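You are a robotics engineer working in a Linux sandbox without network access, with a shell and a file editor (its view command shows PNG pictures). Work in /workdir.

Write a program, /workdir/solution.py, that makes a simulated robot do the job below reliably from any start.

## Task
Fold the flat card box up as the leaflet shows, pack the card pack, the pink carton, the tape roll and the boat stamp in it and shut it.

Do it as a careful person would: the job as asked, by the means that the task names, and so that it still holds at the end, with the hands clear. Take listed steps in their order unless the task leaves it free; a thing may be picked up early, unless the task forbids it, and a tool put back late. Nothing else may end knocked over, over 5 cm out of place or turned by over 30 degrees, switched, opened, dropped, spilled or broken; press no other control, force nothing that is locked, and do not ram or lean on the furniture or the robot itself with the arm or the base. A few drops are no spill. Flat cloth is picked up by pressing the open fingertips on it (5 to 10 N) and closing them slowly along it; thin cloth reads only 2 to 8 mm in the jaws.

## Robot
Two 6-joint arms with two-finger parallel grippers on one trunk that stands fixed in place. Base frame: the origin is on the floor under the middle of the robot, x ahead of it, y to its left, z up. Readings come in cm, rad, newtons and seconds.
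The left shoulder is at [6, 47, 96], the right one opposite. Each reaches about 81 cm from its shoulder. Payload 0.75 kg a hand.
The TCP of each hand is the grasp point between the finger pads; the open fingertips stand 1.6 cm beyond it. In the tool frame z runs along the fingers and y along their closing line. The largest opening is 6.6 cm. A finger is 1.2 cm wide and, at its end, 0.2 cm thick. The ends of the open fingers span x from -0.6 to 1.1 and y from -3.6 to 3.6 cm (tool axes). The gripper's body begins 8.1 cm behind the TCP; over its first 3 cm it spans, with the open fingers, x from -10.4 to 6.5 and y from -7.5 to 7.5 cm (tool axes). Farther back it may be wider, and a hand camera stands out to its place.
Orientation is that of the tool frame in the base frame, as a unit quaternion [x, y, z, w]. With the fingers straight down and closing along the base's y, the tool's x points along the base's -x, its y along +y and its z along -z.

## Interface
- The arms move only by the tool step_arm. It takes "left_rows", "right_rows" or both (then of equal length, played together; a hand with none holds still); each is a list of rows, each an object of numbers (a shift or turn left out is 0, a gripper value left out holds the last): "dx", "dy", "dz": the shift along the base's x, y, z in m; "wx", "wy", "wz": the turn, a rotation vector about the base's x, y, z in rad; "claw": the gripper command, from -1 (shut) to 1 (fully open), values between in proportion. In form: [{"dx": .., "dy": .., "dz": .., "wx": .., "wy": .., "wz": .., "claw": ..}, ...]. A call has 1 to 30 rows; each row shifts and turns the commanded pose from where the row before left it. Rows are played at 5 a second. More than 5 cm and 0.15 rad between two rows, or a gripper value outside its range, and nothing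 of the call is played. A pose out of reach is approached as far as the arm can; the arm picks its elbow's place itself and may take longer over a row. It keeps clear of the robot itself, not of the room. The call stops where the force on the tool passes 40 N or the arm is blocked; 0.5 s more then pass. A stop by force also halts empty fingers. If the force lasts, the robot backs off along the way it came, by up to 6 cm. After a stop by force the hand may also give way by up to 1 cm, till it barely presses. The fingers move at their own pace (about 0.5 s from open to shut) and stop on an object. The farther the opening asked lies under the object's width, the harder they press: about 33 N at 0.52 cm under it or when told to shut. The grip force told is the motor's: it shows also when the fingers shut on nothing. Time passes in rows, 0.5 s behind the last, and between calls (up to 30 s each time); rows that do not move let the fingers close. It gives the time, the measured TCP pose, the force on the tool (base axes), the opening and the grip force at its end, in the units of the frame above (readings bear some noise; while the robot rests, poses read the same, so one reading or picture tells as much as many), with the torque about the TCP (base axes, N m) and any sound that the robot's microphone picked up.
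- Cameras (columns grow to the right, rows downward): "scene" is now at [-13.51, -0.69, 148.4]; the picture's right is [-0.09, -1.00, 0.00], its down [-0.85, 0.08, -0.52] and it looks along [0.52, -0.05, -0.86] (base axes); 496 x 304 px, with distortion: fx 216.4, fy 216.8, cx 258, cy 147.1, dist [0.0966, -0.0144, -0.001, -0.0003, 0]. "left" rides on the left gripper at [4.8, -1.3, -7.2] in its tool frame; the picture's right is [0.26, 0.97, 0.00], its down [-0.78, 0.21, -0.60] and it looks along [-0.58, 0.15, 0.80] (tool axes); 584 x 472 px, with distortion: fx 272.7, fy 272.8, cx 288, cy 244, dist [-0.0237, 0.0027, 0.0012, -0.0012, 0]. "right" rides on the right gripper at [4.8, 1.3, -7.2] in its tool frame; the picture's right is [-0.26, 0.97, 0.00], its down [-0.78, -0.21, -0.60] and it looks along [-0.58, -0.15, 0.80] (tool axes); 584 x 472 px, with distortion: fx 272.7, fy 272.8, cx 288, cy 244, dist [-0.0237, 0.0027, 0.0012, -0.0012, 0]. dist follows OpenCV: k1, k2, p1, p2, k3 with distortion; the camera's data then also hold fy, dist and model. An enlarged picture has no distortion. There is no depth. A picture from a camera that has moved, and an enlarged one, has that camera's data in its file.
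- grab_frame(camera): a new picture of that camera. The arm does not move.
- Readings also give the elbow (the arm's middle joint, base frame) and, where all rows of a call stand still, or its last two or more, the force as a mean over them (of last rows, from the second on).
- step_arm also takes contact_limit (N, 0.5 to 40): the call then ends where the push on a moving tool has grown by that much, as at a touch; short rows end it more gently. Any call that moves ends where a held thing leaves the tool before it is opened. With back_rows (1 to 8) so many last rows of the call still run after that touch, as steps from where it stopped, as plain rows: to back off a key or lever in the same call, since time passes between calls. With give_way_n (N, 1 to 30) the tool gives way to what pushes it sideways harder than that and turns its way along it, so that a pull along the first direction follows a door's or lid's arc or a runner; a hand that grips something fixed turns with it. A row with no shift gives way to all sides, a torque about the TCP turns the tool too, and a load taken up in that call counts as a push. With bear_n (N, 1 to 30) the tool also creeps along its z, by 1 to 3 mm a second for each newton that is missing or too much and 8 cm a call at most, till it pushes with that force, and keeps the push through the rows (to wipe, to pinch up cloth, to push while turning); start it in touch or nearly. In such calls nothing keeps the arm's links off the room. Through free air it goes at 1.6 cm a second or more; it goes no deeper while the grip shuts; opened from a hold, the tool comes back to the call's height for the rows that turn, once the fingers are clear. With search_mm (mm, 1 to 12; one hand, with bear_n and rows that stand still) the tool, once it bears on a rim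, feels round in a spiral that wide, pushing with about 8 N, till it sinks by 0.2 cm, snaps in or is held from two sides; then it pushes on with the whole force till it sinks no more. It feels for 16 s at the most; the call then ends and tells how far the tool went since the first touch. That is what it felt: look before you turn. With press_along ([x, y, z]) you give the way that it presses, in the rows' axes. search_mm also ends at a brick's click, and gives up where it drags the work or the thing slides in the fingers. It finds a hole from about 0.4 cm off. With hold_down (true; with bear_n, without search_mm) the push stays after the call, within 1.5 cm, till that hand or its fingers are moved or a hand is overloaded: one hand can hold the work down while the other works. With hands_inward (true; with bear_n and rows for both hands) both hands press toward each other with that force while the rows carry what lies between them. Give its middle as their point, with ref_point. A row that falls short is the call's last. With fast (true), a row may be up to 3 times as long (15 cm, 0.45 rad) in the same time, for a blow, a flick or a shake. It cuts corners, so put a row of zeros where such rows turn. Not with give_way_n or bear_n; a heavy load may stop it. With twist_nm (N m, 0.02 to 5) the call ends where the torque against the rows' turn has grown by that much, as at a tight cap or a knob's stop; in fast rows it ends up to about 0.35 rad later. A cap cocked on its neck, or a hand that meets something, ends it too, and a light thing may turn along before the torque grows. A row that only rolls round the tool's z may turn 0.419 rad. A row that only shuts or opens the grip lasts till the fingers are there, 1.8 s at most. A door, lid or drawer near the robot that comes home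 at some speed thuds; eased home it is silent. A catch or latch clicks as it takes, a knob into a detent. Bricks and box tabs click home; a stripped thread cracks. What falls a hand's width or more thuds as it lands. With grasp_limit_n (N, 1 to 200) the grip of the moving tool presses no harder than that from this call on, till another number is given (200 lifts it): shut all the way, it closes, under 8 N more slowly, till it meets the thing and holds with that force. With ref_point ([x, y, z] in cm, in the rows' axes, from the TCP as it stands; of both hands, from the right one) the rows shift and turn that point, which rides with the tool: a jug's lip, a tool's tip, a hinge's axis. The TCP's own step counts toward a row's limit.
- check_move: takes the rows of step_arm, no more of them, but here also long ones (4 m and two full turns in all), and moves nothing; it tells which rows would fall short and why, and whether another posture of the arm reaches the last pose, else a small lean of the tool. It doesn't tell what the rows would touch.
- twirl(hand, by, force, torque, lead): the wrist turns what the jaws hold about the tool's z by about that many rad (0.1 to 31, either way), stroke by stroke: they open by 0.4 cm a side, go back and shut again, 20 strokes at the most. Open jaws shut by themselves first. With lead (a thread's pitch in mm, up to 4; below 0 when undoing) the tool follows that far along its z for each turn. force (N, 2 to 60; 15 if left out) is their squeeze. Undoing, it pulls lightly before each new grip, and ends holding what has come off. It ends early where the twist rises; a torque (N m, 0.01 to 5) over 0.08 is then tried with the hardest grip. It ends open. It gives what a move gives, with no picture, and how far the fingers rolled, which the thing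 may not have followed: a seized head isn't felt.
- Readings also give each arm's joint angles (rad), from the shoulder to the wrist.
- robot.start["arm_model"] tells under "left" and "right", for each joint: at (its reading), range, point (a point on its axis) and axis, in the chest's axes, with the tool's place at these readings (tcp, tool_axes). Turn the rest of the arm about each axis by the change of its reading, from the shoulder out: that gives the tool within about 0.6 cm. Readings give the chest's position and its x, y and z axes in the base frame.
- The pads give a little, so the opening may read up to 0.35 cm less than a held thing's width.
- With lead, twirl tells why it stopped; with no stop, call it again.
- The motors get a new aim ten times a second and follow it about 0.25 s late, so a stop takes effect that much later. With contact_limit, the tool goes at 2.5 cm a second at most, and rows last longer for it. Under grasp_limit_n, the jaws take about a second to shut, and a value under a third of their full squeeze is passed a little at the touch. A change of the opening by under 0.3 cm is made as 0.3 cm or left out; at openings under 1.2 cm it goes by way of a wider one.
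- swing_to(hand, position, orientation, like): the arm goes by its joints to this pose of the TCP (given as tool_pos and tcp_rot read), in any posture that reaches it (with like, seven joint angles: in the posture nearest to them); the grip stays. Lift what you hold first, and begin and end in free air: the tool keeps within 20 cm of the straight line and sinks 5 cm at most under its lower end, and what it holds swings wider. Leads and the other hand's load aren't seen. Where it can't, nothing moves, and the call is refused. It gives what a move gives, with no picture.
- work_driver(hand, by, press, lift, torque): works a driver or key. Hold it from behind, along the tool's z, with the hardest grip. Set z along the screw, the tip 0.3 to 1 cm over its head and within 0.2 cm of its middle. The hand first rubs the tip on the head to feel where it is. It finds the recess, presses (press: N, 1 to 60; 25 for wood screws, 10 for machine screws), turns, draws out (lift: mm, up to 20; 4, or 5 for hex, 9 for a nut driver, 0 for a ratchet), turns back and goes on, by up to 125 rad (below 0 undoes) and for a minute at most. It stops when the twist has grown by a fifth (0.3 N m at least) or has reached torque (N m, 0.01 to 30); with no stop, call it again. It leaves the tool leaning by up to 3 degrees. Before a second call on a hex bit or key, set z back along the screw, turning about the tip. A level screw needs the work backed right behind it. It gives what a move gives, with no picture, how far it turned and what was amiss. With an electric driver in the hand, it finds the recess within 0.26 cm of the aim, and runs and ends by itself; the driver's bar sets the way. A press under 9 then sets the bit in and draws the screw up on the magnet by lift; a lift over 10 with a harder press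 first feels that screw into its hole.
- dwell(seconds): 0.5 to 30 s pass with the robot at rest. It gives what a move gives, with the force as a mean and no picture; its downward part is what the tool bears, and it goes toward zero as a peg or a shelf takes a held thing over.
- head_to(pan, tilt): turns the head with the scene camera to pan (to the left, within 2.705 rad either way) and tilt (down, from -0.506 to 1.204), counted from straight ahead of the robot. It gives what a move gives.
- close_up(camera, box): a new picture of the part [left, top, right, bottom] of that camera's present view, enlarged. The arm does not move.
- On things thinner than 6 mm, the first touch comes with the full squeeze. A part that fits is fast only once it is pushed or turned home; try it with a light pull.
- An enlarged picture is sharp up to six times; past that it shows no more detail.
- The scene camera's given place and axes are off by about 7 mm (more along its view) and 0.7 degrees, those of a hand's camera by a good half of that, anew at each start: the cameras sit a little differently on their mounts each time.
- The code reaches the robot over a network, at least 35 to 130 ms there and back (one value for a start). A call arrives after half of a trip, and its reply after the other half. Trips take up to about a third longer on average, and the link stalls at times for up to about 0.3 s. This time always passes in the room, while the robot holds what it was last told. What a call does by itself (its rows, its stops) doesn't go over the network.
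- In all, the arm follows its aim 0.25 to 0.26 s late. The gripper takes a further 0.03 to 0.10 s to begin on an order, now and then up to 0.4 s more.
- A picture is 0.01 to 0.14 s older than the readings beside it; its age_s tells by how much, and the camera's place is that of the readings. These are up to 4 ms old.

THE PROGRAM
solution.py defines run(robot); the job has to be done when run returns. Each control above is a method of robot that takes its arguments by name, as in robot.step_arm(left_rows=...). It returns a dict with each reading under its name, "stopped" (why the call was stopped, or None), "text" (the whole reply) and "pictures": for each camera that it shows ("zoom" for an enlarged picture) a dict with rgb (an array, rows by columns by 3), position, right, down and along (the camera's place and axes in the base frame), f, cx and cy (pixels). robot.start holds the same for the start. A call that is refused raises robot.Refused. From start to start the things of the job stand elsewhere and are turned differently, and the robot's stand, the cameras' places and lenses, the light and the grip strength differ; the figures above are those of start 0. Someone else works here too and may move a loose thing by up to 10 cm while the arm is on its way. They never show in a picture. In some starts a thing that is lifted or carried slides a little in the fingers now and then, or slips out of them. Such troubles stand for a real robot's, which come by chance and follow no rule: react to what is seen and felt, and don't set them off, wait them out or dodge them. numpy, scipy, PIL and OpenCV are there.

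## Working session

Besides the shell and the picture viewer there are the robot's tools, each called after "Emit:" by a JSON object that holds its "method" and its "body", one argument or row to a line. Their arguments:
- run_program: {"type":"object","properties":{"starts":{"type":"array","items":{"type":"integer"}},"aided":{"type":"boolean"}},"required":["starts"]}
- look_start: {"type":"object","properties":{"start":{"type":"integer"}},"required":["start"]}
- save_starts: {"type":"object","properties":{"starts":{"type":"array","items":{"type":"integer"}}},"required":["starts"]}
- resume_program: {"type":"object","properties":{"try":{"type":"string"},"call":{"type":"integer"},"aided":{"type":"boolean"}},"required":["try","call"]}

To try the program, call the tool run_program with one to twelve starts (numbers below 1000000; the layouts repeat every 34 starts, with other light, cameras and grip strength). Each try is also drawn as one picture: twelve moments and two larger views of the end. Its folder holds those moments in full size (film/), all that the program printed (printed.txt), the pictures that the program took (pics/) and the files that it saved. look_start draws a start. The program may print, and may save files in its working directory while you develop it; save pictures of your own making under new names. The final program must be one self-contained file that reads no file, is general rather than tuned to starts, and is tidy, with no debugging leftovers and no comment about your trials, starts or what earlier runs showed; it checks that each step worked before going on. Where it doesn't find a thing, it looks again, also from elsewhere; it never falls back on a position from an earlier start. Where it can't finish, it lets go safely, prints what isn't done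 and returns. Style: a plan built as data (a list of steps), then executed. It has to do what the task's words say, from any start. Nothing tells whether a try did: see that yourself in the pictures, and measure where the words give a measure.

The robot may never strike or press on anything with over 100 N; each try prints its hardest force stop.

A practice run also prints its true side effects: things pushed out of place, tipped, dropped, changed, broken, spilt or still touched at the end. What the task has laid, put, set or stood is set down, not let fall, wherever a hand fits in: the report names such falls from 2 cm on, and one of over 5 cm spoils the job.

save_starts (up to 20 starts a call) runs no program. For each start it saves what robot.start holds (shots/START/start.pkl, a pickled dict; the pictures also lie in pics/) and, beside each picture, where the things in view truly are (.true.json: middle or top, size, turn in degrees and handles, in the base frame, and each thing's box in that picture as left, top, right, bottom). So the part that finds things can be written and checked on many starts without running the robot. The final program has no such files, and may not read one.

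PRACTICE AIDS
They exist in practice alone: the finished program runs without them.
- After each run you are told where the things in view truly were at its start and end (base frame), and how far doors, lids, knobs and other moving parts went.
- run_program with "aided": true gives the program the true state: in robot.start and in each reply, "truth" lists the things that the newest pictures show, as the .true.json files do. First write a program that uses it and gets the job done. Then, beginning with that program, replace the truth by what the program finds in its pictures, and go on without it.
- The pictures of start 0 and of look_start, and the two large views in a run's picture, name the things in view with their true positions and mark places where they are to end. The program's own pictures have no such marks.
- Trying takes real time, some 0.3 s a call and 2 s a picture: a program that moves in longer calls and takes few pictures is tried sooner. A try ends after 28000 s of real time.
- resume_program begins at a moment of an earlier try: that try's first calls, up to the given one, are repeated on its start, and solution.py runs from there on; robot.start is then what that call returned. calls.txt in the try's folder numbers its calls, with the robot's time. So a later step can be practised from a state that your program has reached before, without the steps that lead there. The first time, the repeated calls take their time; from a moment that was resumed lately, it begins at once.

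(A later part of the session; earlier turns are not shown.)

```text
truly, parts that move: flat card box right front ear turns from 90 (shut) to 0 (open) degrees: -0 at the start, -36.9 to 134.6 on the way, 68.7 at the end; flat card box left side turns from 90 (shut) to 0 (open) degrees: 0 at the start, -0.1 to 151.3 on the way, 70.8 at the end; flat card box left front ear turns from 90 (shut) to 0 (open) degrees: -0 at the start, -44.1 to 144.8 on the way, 81.2 at the end; flat card box left back ear turns from 90 (shut) to 0 (open) degrees: 0 at the start, -44 to 172 on the way, 90.5 at the end; flat card box inner wall turns from 90 (shut) to 0 (open) degrees: 0 at the start, -1.5 to 14.6 on the way, 0.8 at the end; flat card box front wall turns from 90 (shut) to 0 (open) degrees: -0 at the start, -3 to 16 on the way, 1.4 at the end; flat card box back wall turns from 90 (shut) to 0 (open) degrees: -0 at the start, -0 to 9.7 on the way, 1.7 at the end; flat card box right side turns from 90 (shut) to 0 (open) degrees: 0 at the start, 0 to 149.6 on the way, 67.5 at the end
Letting go: the right hand was stopped.
Stopped: it has failed again and again. Not done: roll the front wall and lock its tabs; raise the back wall; bend the left lid wing; bend the right lid wing; crease the left lid wing; crease the right lid wing; bend the lid flap; draw the board with the goods nearer; pack the card pack; pack the pink carton; pack the tape roll; pack the boat stamp; put the board back; shut the lid; press the lid home

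start 0: the program ran to its end; ended at 1464 s after 830 calls; force stops 0; side effects: none; picture: runs/075_start0/film.png
truly, at the start (base frame, cm): flat card box middle [35.0, 12.6, 74.1], turned -33.0 degrees; card pack middle [58.3, -3.3, 75.7], turned -46.0 degrees; flat card box inside top [35.1, 12.7, 74.3], turned -33.0 degrees; pink carton middle [64.1, -10.2, 75.7], turned -57.0 degrees; tape roll middle [50.7, -9.1, 75.7], turned 130.0 degrees; boat stamp middle [56.2, -15.6, 75.7], turned -40.0 degrees; flat card box back wall middle [39.7, 20.0, 74.1], turned to -0.0 degrees (shut 90.0, open 0.0); flat card box right side middle [44.1, 6.7, 74.1], turned to 0.0 degrees (shut 90.0, open 0.0); flat card box right back ear middle [48.8, 14.1, 74.1], turned to 0.0 degrees (shut 90.0, open 0.0); flat card box front wall middle [30.2, 5.1, 74.1], turned to -0.0 degrees (shut 90.0, open 0.0); flat card box lid middle [44.2, 27.0, 74.1], turned to -0.0 degrees (shut 90.0, open 0.0); flat card box left side middle [25.9, 18.4, 74.1], turned to 0.0 degrees (shut 90.0, open 0.0); flat card box left back ear middle [30.6, 25.8, 74.1], turned to 0.0 degrees (shut 90.0, open 0.0); flat card box right front ear middle [39.2, -0.9, 74.1], turned to -0.0 degrees (shut 90.0, open 0.0); flat card box right lid wing middle [52.6, 22.0, 74.1], turned to 0.0 degrees (shut 90.0, open 0.0); flat card box wall top middle [28.9, 3.0, 74.1], turned to -0.0 degrees (shut 90.0, open 0.0)
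truly, at the end (base frame, cm): flat card box middle [34.2, 1.6, 74.1], turned -18.0 degrees; card pack middle [58.3, -3.3, 75.7], turned -46.0 degrees; flat card box inside top [34.2, 1.8, 74.3], turned -18.0 degrees; pink carton middle [64.1, -10.2, 75.7], turned -57.0 degrees; tape roll middle [50.7, -9.1, 75.7], turned 130.0 degrees; boat stamp middle [56.2, -15.6, 75.7], turned -40.0 degrees; flat card box lid flap middle [42.0, 25.3, 74.8], turned to 0.4 degrees (shut 90.0, open 0.0); flat card box left lid wing middle [30.3, 21.2, 74.6], turned to 1.0 degrees (shut 90.0, open 0.0); flat card box inner wall middle [30.3, -10.3, 76.6], turned to 1.0 degrees (shut 90.0, open 0.0); flat card box lid middle [39.5, 17.9, 74.5], turned to -1.0 degrees (shut 90.0, open 0.0); flat card box wall top middle [30.7, -9.0, 74.5], turned to 55.5 degrees (shut 90.0, open 0.0); flat card box right front ear middle [38.4, -7.8, 76.9], turned to 63.4 degrees (shut 90.0, open 0.0); flat card box front wall middle [31.4, -6.8, 74.2], turned to 0.7 degrees (shut 90.0, open 0.0); flat card box left front ear middle [25.5, -3.1, 76.9], turned to 71.1 degrees (shut 90.0, open 0.0); card box leaflet middle [64.9, 41.2, 87.3], turned -55.0 degrees; striped hand towel middle [29.0, 66.1, 75.7], its own corners [[32.5, 55.5, 74.3], [21.1, 64.1, 74.1], [29.4, 71.5, 79.1], [36.8, 68.2, 74.1]], 36% lying open
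truly, parts that move: flat card box back wall turns from 90 (shut) to 0 (open) degrees: -0 at the start, -0 to 9.7 on the way, 2.7 at the end; flat card box right side turns from 90 (shut) to 0 (open) degrees: 0 at the start, 0 to 152.2 on the way, 72.3 at the end; flat card box right back ear turns from 90 (shut) to 0 (open) degrees: 0 at the start, -46.9 to 172 on the way, 90.4 at the end; flat card box front wall turns from 90 (shut) to 0 (open) degrees: -0 at the start, -2.2 to 12.8 on the way, 0.7 at the end; flat card box lid turns from 90 (shut) to 0 (open) degrees: -0 at the start, -1.5 to 3.5 on the way, -1 at the end; flat card box left side turns from 90 (shut) to 0 (open) degrees: 0 at the start, -0.1 to 152.3 on the way, 74.8 at the end; flat card box left back ear turns from 90 (shut) to 0 (open) degrees: 0 at the start, -47.5 to 172 on the way, 89.9 at the end; flat card box right front ear turns from 90 (shut) to 0 (open) degrees: -0 at the start, -47 to 134.2 on the way, 63.4 at the end
Stopped: it has failed again and again. Not done: roll the front wall and lock its tabs; raise the back wall; bend the left lid wing; bend the right lid wing; crease the left lid wing; crease the right lid wing; bend the lid flap; draw the board with the goods nearer; pack the card pack; pack the pink carton; pack the tape roll; pack the boat stamp; put the board back; shut the lid; press the lid home

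start 3: the program ran to its end; ended at 1395 s after 718 calls; force stops 1, the hardest at 46 N; side effects: none; picture: runs/075_start3/film.png
truly, at the start (base frame, cm): flat card box middle [37.2, 11.5, 74.1], turned -45.0 degrees; card pack middle [58.1, -3.0, 75.7], turned -45.0 degrees; flat card box inside top [37.3, 11.6, 74.3], turned -45.0 degrees; pink carton middle [64.0, -9.8, 75.7], turned -56.0 degrees; tape roll middle [50.6, -8.8, 75.7], turned 131.0 degrees; boat stamp middle [56.2, -15.3, 75.7], turned -39.0 degrees; flat card box front wall middle [31.0, 5.2, 74.1], turned to -0.0 degrees (shut 90.0, open 0.0); flat card box wall top middle [29.2, 3.5, 74.1], turned to -0.0 degrees (shut 90.0, open 0.0); flat card box left side middle [29.6, 19.1, 74.1], turned to 0.0 degrees (shut 90.0, open 0.0); flat card box left front ear middle [23.2, 12.7, 74.1], turned to -0.0 degrees (shut 90.0, open 0.0); flat card box inner wall middle [27.5, 1.7, 74.1], turned to 0.0 degrees (shut 90.0, open 0.0); flat card box back wall middle [43.5, 17.7, 74.1], turned to -0.0 degrees (shut 90.0, open 0.0); flat card box right side middle [44.9, 3.8, 74.1], turned to 0.0 degrees (shut 90.0, open 0.0); flat card box right front ear middle [38.5, -2.6, 74.1], turned to -0.0 degrees (shut 90.0, open 0.0); flat card box left back ear middle [35.8, 25.3, 74.1], turned to 0.0 degrees (shut 90.0, open 0.0); flat card box right back ear middle [51.0, 10.0, 74.1], turned to 0.0 degrees (shut 90.0, open 0.0)
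truly, at the end (base frame, cm): flat card box middle [33.4, 0.6, 74.1], turned -20.0 degrees; card pack middle [58.1, -3.4, 75.7], turned -43.0 degrees; flat card box inside top [33.4, 0.7, 74.3], turned -20.0 degrees; pink carton middle [64.3, -10.0, 75.7], turned -54.0 degrees; tape roll middle [50.9, -9.5, 75.7], turned 133.0 degrees; boat stamp middle [56.7, -15.7, 75.7], turned -37.0 degrees; flat card box left lid wing middle [30.0, 20.2, 74.2], turned to 1.0 degrees (shut 90.0, open 0.0); flat card box lid flap middle [41.7, 24.1, 74.2], turned to 0.2 degrees (shut 90.0, open 0.0); flat card box inner wall middle [29.2, -11.2, 76.5], turned to 4.8 degrees (shut 90.0, open 0.0); flat card box wall top middle [29.6, -10.0, 74.4], turned to 53.7 degrees (shut 90.0, open 0.0); flat card box lid middle [39.1, 16.7, 74.2], turned to -0.9 degrees (shut 90.0, open 0.0); flat card box right front ear middle [37.4, -9.4, 76.7], turned to 50.5 degrees (shut 90.0, open 0.0); flat card box front wall middle [30.4, -7.8, 74.2], turned to 0.1 degrees (shut 90.0, open 0.0); flat card box left back ear middle [29.2, 8.8, 76.7], turned to 89.1 degrees (shut 90.0, open 0.0); flat card box left front ear middle [25.0, -3.7, 76.8], turned to 79.3 degrees (shut 90.0, open 0.0); striped hand towel middle [29.0, 66.1, 75.7], its own corners [[32.5, 55.5, 74.3], [21.1, 64.1, 74.1], [29.4, 71.5, 79.1], [36.8, 68.2, 74.1]], 36% lying open
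truly, parts that move: flat card box front wall turns from 90 (shut) to 0 (open) degrees: -0 at the start, -2.5 to 13.2 on the way, 0.1 at the end; flat card box wall top turns from 90 (shut) to 0 (open) degrees: -0 at the start, -1.5 to 101.2 on the way, 53.7 at the end; flat card box left side turns from 90 (shut) to 0 (open) degrees: 0 at the start, -0.1 to 151.7 on the way, 78 at the end; flat card box left front ear turns from 90 (shut) to 0 (open) degrees: -0 at the start, -45.2 to 146.1 on the way, 79.3 at the end; flat card box inner wall turns from 90 (shut) to 0 (open) degrees: 0 at the start, -1.5 to 17.3 on the way, 4.8 at the end; flat card box back wall turns from 90 (shut) to 0 (open) degrees: -0 at the start, -0.1 to 8.9 on the way, 0.7 at the end; flat card box right side turns from 90 (shut) to 0 (open) degrees: 0 at the start, 0 to 152.5 on the way, 76.1 at the end; flat card box right front ear turns from 90 (shut) to 0 (open) degrees: -0 at the start, -47.7 to 134.9 on the way, 50.5 at the end
Letting go: the right hand was stopped.
Stopped: it has failed again and again. Not done: roll the front wall and lock its tabs; raise the back wall; bend the left lid wing; bend the right lid wing; crease the left lid wing; crease the right lid wing; bend the lid flap; draw the board with the goods nearer; pack the card pack; pack the pink carton; pack the tape roll; pack the boat stamp; put the board back; shut the lid; press the lid home

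start 5: the program ran to its end; ended at 1416 s after 738 calls; force stops 0; side effects: none; picture: runs/075_start5/film.png
truly, at the start (base frame, cm): flat card box middle [37.8, 10.8, 74.1], turned -38.0 degrees; card pack middle [57.1, -4.1, 75.7], turned -25.0 degrees; flat card box inside top [37.9, 10.9, 74.3], turned -38.0 degrees; pink carton middle [65.0, -8.5, 75.7], turned -36.0 degrees; tape roll middle [52.1, -12.2, 75.7], turned 151.0 degrees; boat stamp middle [59.5, -16.3, 75.7], turned -19.0 degrees; flat card box front wall middle [32.4, 3.8, 74.1], turned to -0.0 degrees (shut 90.0, open 0.0); flat card box left side middle [29.2, 17.4, 74.1], turned to 0.0 degrees (shut 90.0, open 0.0); flat card box wall top middle [30.8, 1.9, 74.1], turned to -0.0 degrees (shut 90.0, open 0.0); flat card box left front ear middle [23.7, 10.3, 74.1], turned to -0.0 degrees (shut 90.0, open 0.0); flat card box back wall middle [43.2, 17.8, 74.1], turned to -0.0 degrees (shut 90.0, open 0.0); flat card box inner wall middle [29.3, -0.1, 74.1], turned to 0.0 degrees (shut 90.0, open 0.0); flat card box left back ear middle [34.6, 24.3, 74.1], turned to 0.0 degrees (shut 90.0, open 0.0); flat card box right side middle [46.3, 4.2, 74.1], turned to 0.0 degrees (shut 90.0, open 0.0); flat card box right front ear middle [40.8, -2.9, 74.1], turned to -0.0 degrees (shut 90.0, open 0.0); flat card box right back ear middle [51.7, 11.1, 74.1], turned to 0.0 degrees (shut 90.0, open 0.0)
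truly, at the end (base frame, cm): flat card box middle [34.5, -0.7, 74.1], turned -21.0 degrees; card pack middle [57.1, -4.1, 75.7], turned -25.0 degrees; flat card box inside top [34.6, -0.5, 74.3], turned -21.0 degrees; pink carton middle [65.0, -8.5, 75.7], turned -36.0 degrees; tape roll middle [52.1, -12.2, 75.7], turned 151.0 degrees; boat stamp middle [59.5, -16.3, 75.7], turned -19.0 degrees; flat card box inner wall middle [30.1, -12.2, 76.6], turned to 7.2 degrees (shut 90.0, open 0.0); flat card box left lid wing middle [31.6, 19.1, 74.2], turned to 1.0 degrees (shut 90.0, open 0.0); flat card box lid flap middle [43.5, 22.7, 74.2], turned to 0.3 degrees (shut 90.0, open 0.0); flat card box right front ear middle [38.4, -10.7, 76.8], turned to 50.8 degrees (shut 90.0, open 0.0); flat card box wall top middle [30.5, -11.1, 74.4], turned to 55.0 degrees (shut 90.0, open 0.0); flat card box front wall middle [31.4, -8.9, 74.2], turned to 0.0 degrees (shut 90.0, open 0.0); flat card box lid middle [40.7, 15.3, 74.2], turned to -0.7 degrees (shut 90.0, open 0.0); striped hand towel middle [29.0, 66.1, 75.7], its own corners [[32.5, 55.5, 74.3], [21.1, 64.1, 74.1], [29.4, 71.5, 79.1], [36.8, 68.2, 74.1]], 36% lying open; flat card box left front ear middle [25.8, -4.5, 77.1], turned to 81.2 degrees (shut 90.0, open 0.0); flat card box left back ear middle [30.2, 7.7, 77.0], turned to 90.6 degrees (shut 90.0, open 0.0)
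truly, parts that move: flat card box front wall turns from 90 (shut) to 0 (open) degrees: -0 at the start, -3.3 to 13.5 on the way, 0 at the end; flat card box left side turns from 90 (shut) to 0 (open) degrees: 0 at the start, -0.1 to 153.8 on the way, 71 at the end; flat card box wall top turns from 90 (shut) to 0 (open) degrees: -0 at the start, -2.2 to 100.8 on the way, 55 at the end; flat card box left front ear turns from 90 (shut) to 0 (open) degrees: -0 at the start, -53.1 to 149.1 on the way, 81.2 at the end; flat card box back wall turns from 90 (shut) to 0 (open) degrees: -0 at the start, -0 to 8.8 on the way, 0.6 at the end; flat card box inner wall turns from 90 (shut) to 0 (open) degrees: 0 at the start, -3.2 to 20 on the way, 7.2 at the end; flat card box left back ear turns from 90 (shut) to 0 (open) degrees: 0 at the start, -53.1 to 172 on the way, 90.6 at the end; flat card box right side turns from 90 (shut) to 0 (open) degrees: 0 at the start, 0 to 154.1 on the way, 74.6 at the end
Stopped: it has failed again and again. Not done: roll the front wall and lock its tabs; raise the back wall; bend the left lid wing; bend the right lid wing; crease the left lid wing; crease the right lid wing; bend the lid flap; draw the board with the goods nearer; pack the card pack; pack the pink carton; pack the tape roll; pack the boat stamp; put the board back; shut the lid; press the lid home

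start 6: the program ran to its end; ended at 1265 s after 711 calls; force stops 0; side effects: none; picture: runs/075_start6/film.png
truly, at the start (base frame, cm): flat card box middle [36.4, 12.9, 74.1], turned -64.0 degrees; card pack middle [58.8, -3.7, 75.7], turned -45.0 degrees; flat card box inside top [36.6, 13.0, 74.3], turned -64.0 degrees; pink carton middle [64.7, -10.5, 75.7], turned -56.0 degrees; tape roll middle [51.3, -9.5, 75.7], turned 131.0 degrees; boat stamp middle [56.8, -15.9, 75.7], turned -39.0 degrees; flat card box front wall middle [28.5, 9.0, 74.1], turned to -0.0 degrees (shut 90.0, open 0.0); flat card box wall top middle [26.2, 7.9, 74.1], turned to -0.0 degrees (shut 90.0, open 0.0); flat card box right side middle [41.2, 3.2, 74.1], turned to 0.0 degrees (shut 90.0, open 0.0); flat card box inner wall middle [24.1, 6.8, 74.1], turned to 0.0 degrees (shut 90.0, open 0.0); flat card box right front ear middle [33.1, -0.8, 74.1], turned to -0.0 degrees (shut 90.0, open 0.0); flat card box back wall middle [44.3, 16.8, 74.1], turned to -0.0 degrees (shut 90.0, open 0.0); flat card box left side middle [31.6, 22.6, 74.1], turned to 0.0 degrees (shut 90.0, open 0.0); flat card box left front ear middle [23.5, 18.6, 74.1], turned to -0.0 degrees (shut 90.0, open 0.0); flat card box right back ear middle [49.0, 7.1, 74.1], turned to 0.0 degrees (shut 90.0, open 0.0); flat card box left back ear middle [39.5, 26.4, 74.1], turned to 0.0 degrees (shut 90.0, open 0.0)
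truly, at the end (base frame, cm): flat card box middle [34.1, -0.1, 74.1], turned -24.0 degrees; card pack middle [58.8, -3.7, 75.7], turned -45.0 degrees; flat card box inside top [34.2, 0.0, 74.3], turned -24.0 degrees; pink carton middle [64.7, -10.5, 75.7], turned -56.0 degrees; tape roll middle [51.3, -9.5, 75.7], turned 131.0 degrees; boat stamp middle [56.8, -15.9, 75.7], turned -39.0 degrees; flat card box left lid wing middle [32.3, 19.8, 74.4], turned to 1.6 degrees (shut 90.0, open 0.0); flat card box inner wall middle [29.0, -11.3, 76.6], turned to 5.6 degrees (shut 90.0, open 0.0); flat card box lid flap middle [44.4, 22.6, 74.5], turned to 0.2 degrees (shut 90.0, open 0.0); flat card box right front ear middle [37.4, -10.5, 76.8], turned to 50.0 degrees (shut 90.0, open 0.0); flat card box wall top middle [29.5, -10.3, 74.5], turned to 56.2 degrees (shut 90.0, open 0.0); flat card box lid middle [41.2, 15.5, 74.4], turned to -1.2 degrees (shut 90.0, open 0.0); flat card box left back ear middle [30.6, 8.8, 76.8], turned to 81.3 degrees (shut 90.0, open 0.0); flat card box front wall middle [30.4, -8.2, 74.2], turned to 0.5 degrees (shut 90.0, open 0.0); striped hand towel middle [29.0, 66.1, 75.7], its own corners [[32.5, 55.5, 74.3], [21.1, 64.1, 74.1], [29.4, 71.5, 79.1], [36.8, 68.2, 74.1]], 36% lying open; flat card box left front ear middle [25.4, -3.4, 76.9], turned to 84.8 degrees (shut 90.0, open 0.0)
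truly, parts that move: flat card box front wall turns from 90 (shut) to 0 (open) degrees: -0 at the start, -3.2 to 13.9 on the way, 0.5 at the end; flat card box wall top turns from 90 (shut) to 0 (open) degrees: -0 at the start, -1.5 to 101.8 on the way, 56.2 at the end; flat card box right side turns from 90 (shut) to 0 (open) degrees: 0 at the start, 0 to 153 on the way, 72.2 at the end; flat card box inner wall turns from 90 (shut) to 0 (open) degrees: 0 at the start, -1.5 to 18.1 on the way, 5.6 at the end; flat card box right front ear turns from 90 (shut) to 0 (open) degrees: -0 at the start, -49.3 to 137 on the way, 50 at the end; flat card box back wall turns from 90 (shut) to 0 (open) degrees: -0 at the start, -0.1 to 10.1 on the way, 2.1 at the end; flat card box left side turns from 90 (shut) to 0 (open) degrees: 0 at the start, -0.1 to 149.8 on the way, 75.2 at the end; flat card box left front ear turns from 90 (shut) to 0 (open) degrees: -0 at the start, -38.6 to 150.7 on the way, 84.8 at the end
Stopped: it has failed again and again. Not done: roll the front wall and lock its tabs; raise the back wall; bend the left lid wing; bend the right lid wing; crease the left lid wing; crease the right lid wing; bend the lid flap; draw the board with the goods nearer; pack the card pack; pack the pink carton; pack the tape roll; pack the boat stamp; put the board back; shut the lid; press the lid home

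start 9: the program ran to its end; ended at 1366 s after 723 calls; force stops 0; side effects: none; picture: runs/075_start9/film.png
truly, at the start (base frame, cm): flat card box middle [36.4, 10.5, 74.1], turned -53.0 degrees; card pack middle [55.4, -2.1, 75.7], turned -32.0 degrees; flat card box inside top [36.5, 10.6, 74.3], turned -53.0 degrees; pink carton middle [62.6, -7.4, 75.7], turned -43.0 degrees; tape roll middle [49.3, -9.4, 75.7], turned 144.0 degrees; boat stamp middle [56.2, -14.5, 75.7], turned -26.0 degrees; flat card box front wall middle [29.3, 5.3, 74.1], turned to -0.0 degrees (shut 90.0, open 0.0); flat card box right front ear middle [35.6, -3.5, 74.1], turned to -0.0 degrees (shut 90.0, open 0.0); flat card box wall top middle [27.3, 3.8, 74.1], turned to -0.0 degrees (shut 90.0, open 0.0); flat card box left side middle [30.0, 19.2, 74.1], turned to 0.0 degrees (shut 90.0, open 0.0); flat card box back wall middle [43.5, 15.8, 74.1], turned to -0.0 degrees (shut 90.0, open 0.0); flat card box inner wall middle [25.3, 2.3, 74.1], turned to 0.0 degrees (shut 90.0, open 0.0); flat card box left front ear middle [22.7, 13.8, 74.1], turned to -0.0 degrees (shut 90.0, open 0.0); flat card box right side middle [42.8, 1.8, 74.1], turned to 0.0 degrees (shut 90.0, open 0.0); flat card box left back ear middle [37.0, 24.4, 74.1], turned to 0.0 degrees (shut 90.0, open 0.0); flat card box right back ear middle [49.9, 7.1, 74.1], turned to 0.0 degrees (shut 90.0, open 0.0)
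truly, at the end (base frame, cm): flat card box middle [34.0, 1.7, 74.1], turned -19.0 degrees; card pack middle [55.4, -2.1, 75.7], turned -32.0 degrees; flat card box inside top [34.1, 1.9, 74.3], turned -19.0 degrees; pink carton middle [62.6, -7.4, 75.7], turned -43.0 degrees; tape roll middle [49.3, -9.4, 75.7], turned 144.0 degrees; boat stamp middle [56.2, -14.5, 75.7], turned -26.0 degrees; flat card box inner wall middle [30.0, -10.1, 76.5], turned to 2.1 degrees (shut 90.0, open 0.0); flat card box wall top middle [30.4, -8.8, 74.4], turned to 54.5 degrees (shut 90.0, open 0.0); flat card box right front ear middle [38.4, -8.2, 76.8], turned to 50.0 degrees (shut 90.0, open 0.0); flat card box left lid wing middle [30.2, 21.3, 74.5], turned to 1.0 degrees (shut 90.0, open 0.0); flat card box front wall middle [31.2, -6.6, 74.2], turned to 0.0 degrees (shut 90.0, open 0.0); flat card box lid flap middle [41.9, 25.4, 74.6], turned to 0.3 degrees (shut 90.0, open 0.0); flat card box left front ear middle [25.5, -2.3, 77.0], turned to 85.1 degrees (shut 90.0, open 0.0); striped hand towel middle [29.0, 66.1, 75.7], its own corners [[32.5, 55.5, 74.3], [21.1, 64.1, 74.1], [29.4, 71.5, 79.1], [36.8, 68.2, 74.1]], 36% lying open; flat card box lid middle [39.5, 18.0, 74.4], turned to -1.2 degrees (shut 90.0, open 0.0); flat card box left back ear middle [29.4, 9.9, 76.9], turned to 91.4 degrees (shut 90.0, open 0.0)
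truly, parts that move: flat card box front wall turns from 90 (shut) to 0 (open) degrees: -0 at the start, -3 to 11.5 on the way, 0 at the end; flat card box right front ear turns from 90 (shut) to 0 (open) degrees: -0 at the start, -42.4 to 133.4 on the way, 50 at the end; flat card box wall top turns from 90 (shut) to 0 (open) degrees: -0 at the start, -1.5 to 97.8 on the way, 54.5 at the end; flat card box left side turns from 90 (shut) to 0 (open) degrees: 0 at the start, -0.1 to 153.3 on the way, 72.1 at the end; flat card box back wall turns from 90 (shut) to 0 (open) degrees: -0 at the start, -0.1 to 9.8 on the way, 2.3 at the end; flat card box inner wall turns from 90 (shut) to 0 (open) degrees: 0 at the start, -1.5 to 15.3 on the way, 2.1 at the end; flat card box left front ear turns from 90 (shut) to 0 (open) degrees: -0 at the start, -51.5 to 152.1 on the way, 85.1 at the end; flat card box right side turns from 90 (shut) to 0 (open) degrees: 0 at the start, 0 to 151 on the way, 72.5 at the end
Stopped: it has failed again and again. Not done: roll the front wall and lock its tabs; raise the back wall; bend the left lid wing; bend the right lid wing; crease the left lid wing; crease the right lid wing; bend the lid flap; draw the board with the goods nearer; pack the card pack; pack the pink carton; pack the tape roll; pack the boat stamp; put the board back; shut the lid; press the lid home

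start 16: the program ran to its end; ended at 1355 s after 716 calls; force stops 0; side effects: none; picture: runs/075_start16/film.png
truly, at the start (base frame, cm): flat card box middle [37.8, 10.7, 74.1], turned -40.0 degrees; card pack middle [56.6, -4.2, 75.7], turned -26.0 degrees; flat card box inside top [37.9, 10.8, 74.3], turned -40.0 degrees; pink carton middle [64.4, -8.6, 75.7], turned -37.0 degrees; tape roll middle [51.5, -12.2, 75.7], turned 150.0 degrees; boat stamp middle [58.9, -16.4, 75.7], turned -20.0 degrees; flat card box back wall middle [43.5, 17.5, 74.1], turned to -0.0 degrees (shut 90.0, open 0.0); flat card box left back ear middle [35.2, 24.4, 74.1], turned to 0.0 degrees (shut 90.0, open 0.0); flat card box left side middle [29.5, 17.7, 74.1], turned to 0.0 degrees (shut 90.0, open 0.0); flat card box lid middle [48.8, 23.8, 74.1], turned to -0.0 degrees (shut 90.0, open 0.0); flat card box left lid wing middle [41.5, 30.3, 74.1], turned to 0.0 degrees (shut 90.0, open 0.0); flat card box front wall middle [32.1, 4.0, 74.1], turned to -0.0 degrees (shut 90.0, open 0.0); flat card box right back ear middle [51.7, 10.5, 74.1], turned to 0.0 degrees (shut 90.0, open 0.0); flat card box left front ear middle [23.7, 10.8, 74.1], turned to -0.0 degrees (shut 90.0, open 0.0); flat card box right side middle [46.1, 3.7, 74.1], turned to 0.0 degrees (shut 90.0, open 0.0); flat card box wall top middle [30.5, 2.1, 74.1], turned to -0.0 degrees (shut 90.0, open 0.0)
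truly, at the end (base frame, cm): flat card box middle [34.7, 0.1, 74.1], turned -24.0 degrees; card pack middle [56.6, -4.2, 75.7], turned -26.0 degrees; flat card box inside top [34.8, 0.3, 74.3], turned -24.0 degrees; pink carton middle [64.4, -8.6, 75.7], turned -37.0 degrees; tape roll middle [51.5, -12.2, 75.7], turned 150.0 degrees; boat stamp middle [58.9, -16.4, 75.7], turned -20.0 degrees; flat card box left lid wing middle [32.8, 20.0, 74.5], turned to 1.0 degrees (shut 90.0, open 0.0); flat card box inner wall middle [29.6, -11.3, 76.6], turned to 0.8 degrees (shut 90.0, open 0.0); flat card box lid flap middle [44.8, 22.9, 74.7], turned to 0.4 degrees (shut 90.0, open 0.0); flat card box right front ear middle [38.1, -10.3, 76.8], turned to 48.7 degrees (shut 90.0, open 0.0); flat card box wall top middle [30.2, -10.1, 74.5], turned to 55.3 degrees (shut 90.0, open 0.0); flat card box lid middle [41.6, 15.8, 74.5], turned to -1.4 degrees (shut 90.0, open 0.0); flat card box front wall middle [31.1, -8.0, 74.2], turned to 0.8 degrees (shut 90.0, open 0.0); flat card box left back ear middle [31.0, 8.8, 76.9], turned to 86.6 degrees (shut 90.0, open 0.0); flat card box left front ear middle [25.6, -3.7, 77.0], turned to 72.0 degrees (shut 90.0, open 0.0); striped hand towel middle [29.0, 66.1, 75.7], its own corners [[32.5, 55.5, 74.3], [21.1, 64.1, 74.1], [29.4, 71.5, 79.1], [36.8, 68.2, 74.1]], 36% lying open
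truly, parts that move: flat card box back wall turns from 90 (shut) to 0 (open) degrees: -0 at the start, -0.1 to 10.3 on the way, 2.6 at the end; flat card box left back ear turns from 90 (shut) to 0 (open) degrees: 0 at the start, -47 to 172 on the way, 86.6 at the end; flat card box left side turns from 90 (shut) to 0 (open) degrees: 0 at the start, 0 to 152.2 on the way, 73.2 at the end; flat card box lid turns from 90 (shut) to 0 (open) degrees: -0 at the start, -1.8 to 3.3 on the way, -1.4 at the end; flat card box left lid wing turns from 90 (shut) to 0 (open) degrees: 0 at the start, 0 to 3.7 on the way, 1 at the end; flat card box front wall turns from 90 (shut) to 0 (open) degrees: -0 at the start, -2.5 to 16.1 on the way, 0.8 at the end; flat card box right back ear turns from 90 (shut) to 0 (open) degrees: 0 at the start, -51.6 to 172 on the way, 90.8 at the end; flat card box left front ear turns from 90 (shut) to 0 (open) degrees: -0 at the start, -47 to 138.9 on the way, 72 at the end
Stopped: it has failed again and again. Not done: roll the front wall and lock its tabs; raise the back wall; bend the left lid wing; bend the right lid wing; crease the left lid wing; crease the right lid wing; bend the lid flap; draw the board with the goods nearer; pack the card pack; pack the pink carton; pack the tape roll; pack the boat stamp; put the board back; shut the lid; press the lid home

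start 17: the program ran to its end; ended at 1467 s after 788 calls; force stops 0; side effects: none; picture: runs/075_start17/film.png
truly, at the start (base frame, cm): flat card box middle [33.8, 13.9, 74.1], turned -49.0 degrees; card pack middle [58.1, -4.9, 75.7], turned -44.0 degrees; flat card box inside top [33.9, 14.0, 74.3], turned -49.0 degrees; pink carton middle [64.1, -11.6, 75.7], turned -55.0 degrees; tape roll middle [50.7, -10.9, 75.7], turned 132.0 degrees; boat stamp middle [56.4, -17.2, 75.7], turned -38.0 degrees; flat card box front wall middle [27.2, 8.1, 74.1], turned to -0.0 degrees (shut 90.0, open 0.0); flat card box back wall middle [40.4, 19.7, 74.1], turned to -0.0 degrees (shut 90.0, open 0.0); flat card box wall top middle [25.3, 6.4, 74.1], turned to -0.0 degrees (shut 90.0, open 0.0); flat card box left side middle [26.6, 22.0, 74.1], turned to 0.0 degrees (shut 90.0, open 0.0); flat card box right side middle [40.9, 5.8, 74.1], turned to 0.0 degrees (shut 90.0, open 0.0); flat card box inner wall middle [23.4, 4.8, 74.1], turned to 0.0 degrees (shut 90.0, open 0.0); flat card box left front ear middle [19.9, 16.0, 74.1], turned to -0.0 degrees (shut 90.0, open 0.0); flat card box right front ear middle [34.1, -0.2, 74.1], turned to -0.0 degrees (shut 90.0, open 0.0); flat card box left back ear middle [33.2, 27.8, 74.1], turned to 0.0 degrees (shut 90.0, open 0.0); flat card box right back ear middle [47.5, 11.6, 74.1], turned to 0.0 degrees (shut 90.0, open 0.0)
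truly, at the end (base frame, cm): flat card box middle [34.8, 0.1, 74.1], turned -24.0 degrees; card pack middle [58.1, -4.9, 75.7], turned -44.0 degrees; flat card box inside top [34.9, 0.3, 74.3], turned -24.0 degrees; pink carton middle [64.1, -11.6, 75.7], turned -55.0 degrees; tape roll middle [51.1, -11.0, 75.7], turned 132.0 degrees; boat stamp middle [56.4, -17.2, 75.7], turned -38.0 degrees; flat card box left lid wing middle [32.8, 20.0, 74.2], turned to 1.0 degrees (shut 90.0, open 0.0); flat card box inner wall middle [29.8, -11.3, 76.6], turned to 0.6 degrees (shut 90.0, open 0.0); flat card box lid flap middle [44.8, 23.0, 74.2], turned to 0.3 degrees (shut 90.0, open 0.0); flat card box right front ear middle [38.3, -10.4, 76.7], turned to 44.3 degrees (shut 90.0, open 0.0); flat card box wall top middle [30.4, -10.1, 74.5], turned to 54.7 degrees (shut 90.0, open 0.0); flat card box lid middle [41.7, 15.8, 74.2], turned to -1.3 degrees (shut 90.0, open 0.0); flat card box front wall middle [31.3, -8.0, 74.2], turned to 1.3 degrees (shut 90.0, open 0.0); flat card box left back ear middle [31.3, 8.6, 76.7], turned to 90.0 degrees (shut 90.0, open 0.0); flat card box left front ear middle [25.9, -3.9, 76.7], turned to 69.9 degrees (shut 90.0, open 0.0); striped hand towel middle [29.0, 66.1, 75.7], its own corners [[32.5, 55.5, 74.3], [21.1, 64.1, 74.1], [29.4, 71.5, 79.1], [36.8, 68.2, 74.1]], 36% lying open
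truly, parts that move: flat card box front wall turns from 90 (shut) to 0 (open) degrees: -0 at the start, -2.8 to 17.3 on the way, 1.3 at the end; flat card box back wall turns from 90 (shut) to 0 (open) degrees: -0 at the start, -0 to 9.9 on the way, 1.1 at the end; flat card box wall top turns from 90 (shut) to 0 (open) degrees: -0 at the start, -1.5 to 100.5 on the way, 54.7 at the end; flat card box left side turns from 90 (shut) to 0 (open) degrees: 0 at the start, -0.1 to 150.6 on the way, 79.2 at the end; flat card box right side turns from 90 (shut) to 0 (open) degrees: 0 at the start, 0 to 156.3 on the way, 75.3 at the end; flat card box inner wall turns from 90 (shut) to 0 (open) degrees: 0 at the start, -1.5 to 14.6 on the way, 0.6 at the end; flat card box left front ear turns from 90 (shut) to 0 (open) degrees: -0 at the start, -41.6 to 138.8 on the way, 69.9 at the end; flat card box right front ear turns from 90 (shut) to 0 (open) degrees: -0 at the start, -60.2 to 133.7 on the way, 44.3 at the end
Stopped: it has failed again and again. Not done: roll the front wall and lock its tabs; raise the back wall; bend the left lid wing; bend the right lid wing; crease the left lid wing; crease the right lid wing; bend the lid flap; draw the board with the goods nearer; pack the card pack; pack the pink carton; pack the tape roll; pack the boat stamp; put the board back; shut the lid; press the lid home
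```

```bash
cd /workdir; cat tmp/r1.py; python3 tmp/r1.py 075_start9 | head -60; diff dev_074/fold.py dev/fold.py
```

```text
exec(open('/workdir/tmp/v.py').read())
import glob
# first roll attempt: (v,z) of tips' middle and true angles
for r in sys.argv[1:]:
    r=os.path.basename(sorted(glob.glob('/workdir/runs/%s*'%r))[0]) ; D=data(r); n0=[d['n'] for d in D if d['tag']=='state' and d['step']==8][0]; out=[]; on=0; last=None
    for d in D:
        if d['tag']=='move' and d['n']>n0 and 'right' in d['hands']:
            T=d['truth']; X=Box(*d['box']); h=d['hands']['right']; p=(h['pose'][0]+TIP*h['pose'][1][:,2]-X.middle)@X.axes; a=tuple(round(T[k]['now']) for k in ('front wall','wall top','inner wall'))
            if p[1]<-15 and p[2]<0.5: on=1
            if on and a!=last: out.append('%.1f,%.1f:%d/%d/%d'%(p[1],p[2],*a)); last=a
            if on and p[2]<0.9 and p[1]>-7: break
    print(r,' '.join(out))
075_start9 -17.9,0.3:1/1/0 -15.7,-1.8:0/0/0 -15.1,1.5:12/7/6 -15.1,1.6:11/8/7 -14.9,1.7:9/11/10 -13.8,3.5:10/30/15 -12.7,4.1:4/56/14 -12.5,4.4:4/59/13 -12.1,4.1:0/67/13 -11.5,3.7:0/79/12 -11.4,3.6:0/80/12 -11.4,3.5:0/81/12 -10.9,3.1:1/89/10 -10.1,4.0:11/87/9 -9.9,4.1:11/88/10 -9.1,5.1:11/94/9 -8.2,5.8:1/50/2 -5.3,1.8:0/50/2 -6.0,0.2:0/46/2
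81c81,84
<     """One fingertip drags an ear round, low down so that the side wall stays up; then the jaws pinch the two together."""
---
>     """One fingertip drags an ear round, low down so that the side wall stays up.
> 
>     A back ear is then pinched to the side wall. A front ear is let back, so that it will lean on the front wall.
>     """
96c99,102
<         return poses + [at(foot - out * 3.0 + inward * 0.3 + up * 1.6, poses[-1][1], width) for width in (3.5, 0.0)]
---
>         R = poses[-1][1]
>         if "front" in name:
>             return poses + [at(foot + radius * about(spin, angle) @ out + up * 1.7, R, 6.0, flip) for angle in (95, 58)]
>         return poses + [at(foot - out * 3.0 + inward * 0.3 + up * 1.6, R, width) for width in (3.5, 0.0)]
101,103c107,109
< # The wall's top is buckled before the wall stands up, or the wall would push the ears in under the inner wall.
< ROLL = np.array([(12, 8, 6), (18, 24, 9), (25, 42, 12), (38, 52, 13), (53, 57, 13), (67, 60, 13), (79, 64, 13), (84, 74, 13),
<                  (87, 84, 14), (88, 85, 19), (88, 86, 30), (88, 88, 42), (88, 88, 54)])
---
> # The wall's top is creased while the wall lies low; a wall that stood up straight would push the ears in.
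> ROLL = np.array([(12, 8, 6), (18, 24, 9), (21, 42, 12), (14, 55, 12), (6, 70, 12), (3, 86, 12), (16, 84, 11), (31, 80, 10), (46, 75, 10),
>                  (60, 70, 10), (72, 67, 10), (80, 68, 12), (85, 75, 13), (87, 84, 14), (88, 85, 19), (88, 86, 30), (88, 88, 42), (88, 88, 54)])
109c115
<     now, foot = np.array([box.angles[name] for name in FRONT]), box.point("floor", 0, -HALF_V)
---
>     now = np.array([box.angles[name] for name in FRONT])
114c120
<             lean = np.interp(total, [26, 55, 85, 120, 160, 190], [first, 22, 27, 27, last, 0])
---
>             lean = np.interp(total, [26, 55, 75, 85, 160, 190], [first, 24, 14, 8, last, 0])
116c122
<             inset = np.interp(total, [150, 192, 204, 218, 230], [1.5, 1.3, 1.1, 0.7, 0.3])
---
>             inset = np.interp(total, [140, 185, 192, 204, 218, 230], [1.7, 1.1, 0.95, 0.85, 0.6, 0.3])
119c125
<                 point += 1.5 * R[:, 2] - 0.5 * flip * R[:, 1]
---
>                 point += np.interp(total, [55, 85], [1.5, 1.8]) * R[:, 2] - 0.5 * flip * R[:, 1]
122c128
<             return at(point, R, np.interp(total, [120, 170, 186, 192, 204, 218, 230], [0, 5.6, 5.2, 4.0, 3.9, 3.75, 3.45]), flip)
---
>             return at(point, R, np.interp(total, [120, 170, 185, 192, 204, 218, 230], [0, 5.8, 5.4, 4.5, 4.2, 4.0, 3.6]), flip)
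129c135
<         if now[1] + now[2] > 85:
---
>         if now[1] + now[2] > 80:
132c138
<             poses += [backed(span(88, OPEN), 0.3), backed(span(88, 3.9), 0.3)] + [pose(angles) for angles in ROLL[-3:]]
---
>             poses += [backed(span(88, OPEN), 0.3), backed(span(88, 4.1), 0.3)] + [pose(angles) for angles in ROLL[-3:]]
134c140
<             poses = [pose(now)] + [pose(np.maximum(angles, now * (1, 1, 0))) for angles in ROLL if sum(angles) > sum(now) + 8]
---
>             poses = [pose(now)] + [pose(angles) for angles in ROLL if sum(angles) > sum(now) + 8 and angles[0] > now[0] - 12]
141c147
<     """The lower fingertip of the slightly open jaws comes down on the front wall's top."""
---
>     """The lower fingertip of the slightly open jaws comes down on the front wall's top; the second pose is where it strives to."""
144c150
<         return [at(box.point("floor", u, -6.45, WALL + 0.35), R, 1.2, -np.sign(R[2, 1]))]
---
>         return [at(box.point("floor", u, -6.45, WALL + height), R, 1.2, -np.sign(R[2, 1])) for height in (0.35, -1.0)]
```

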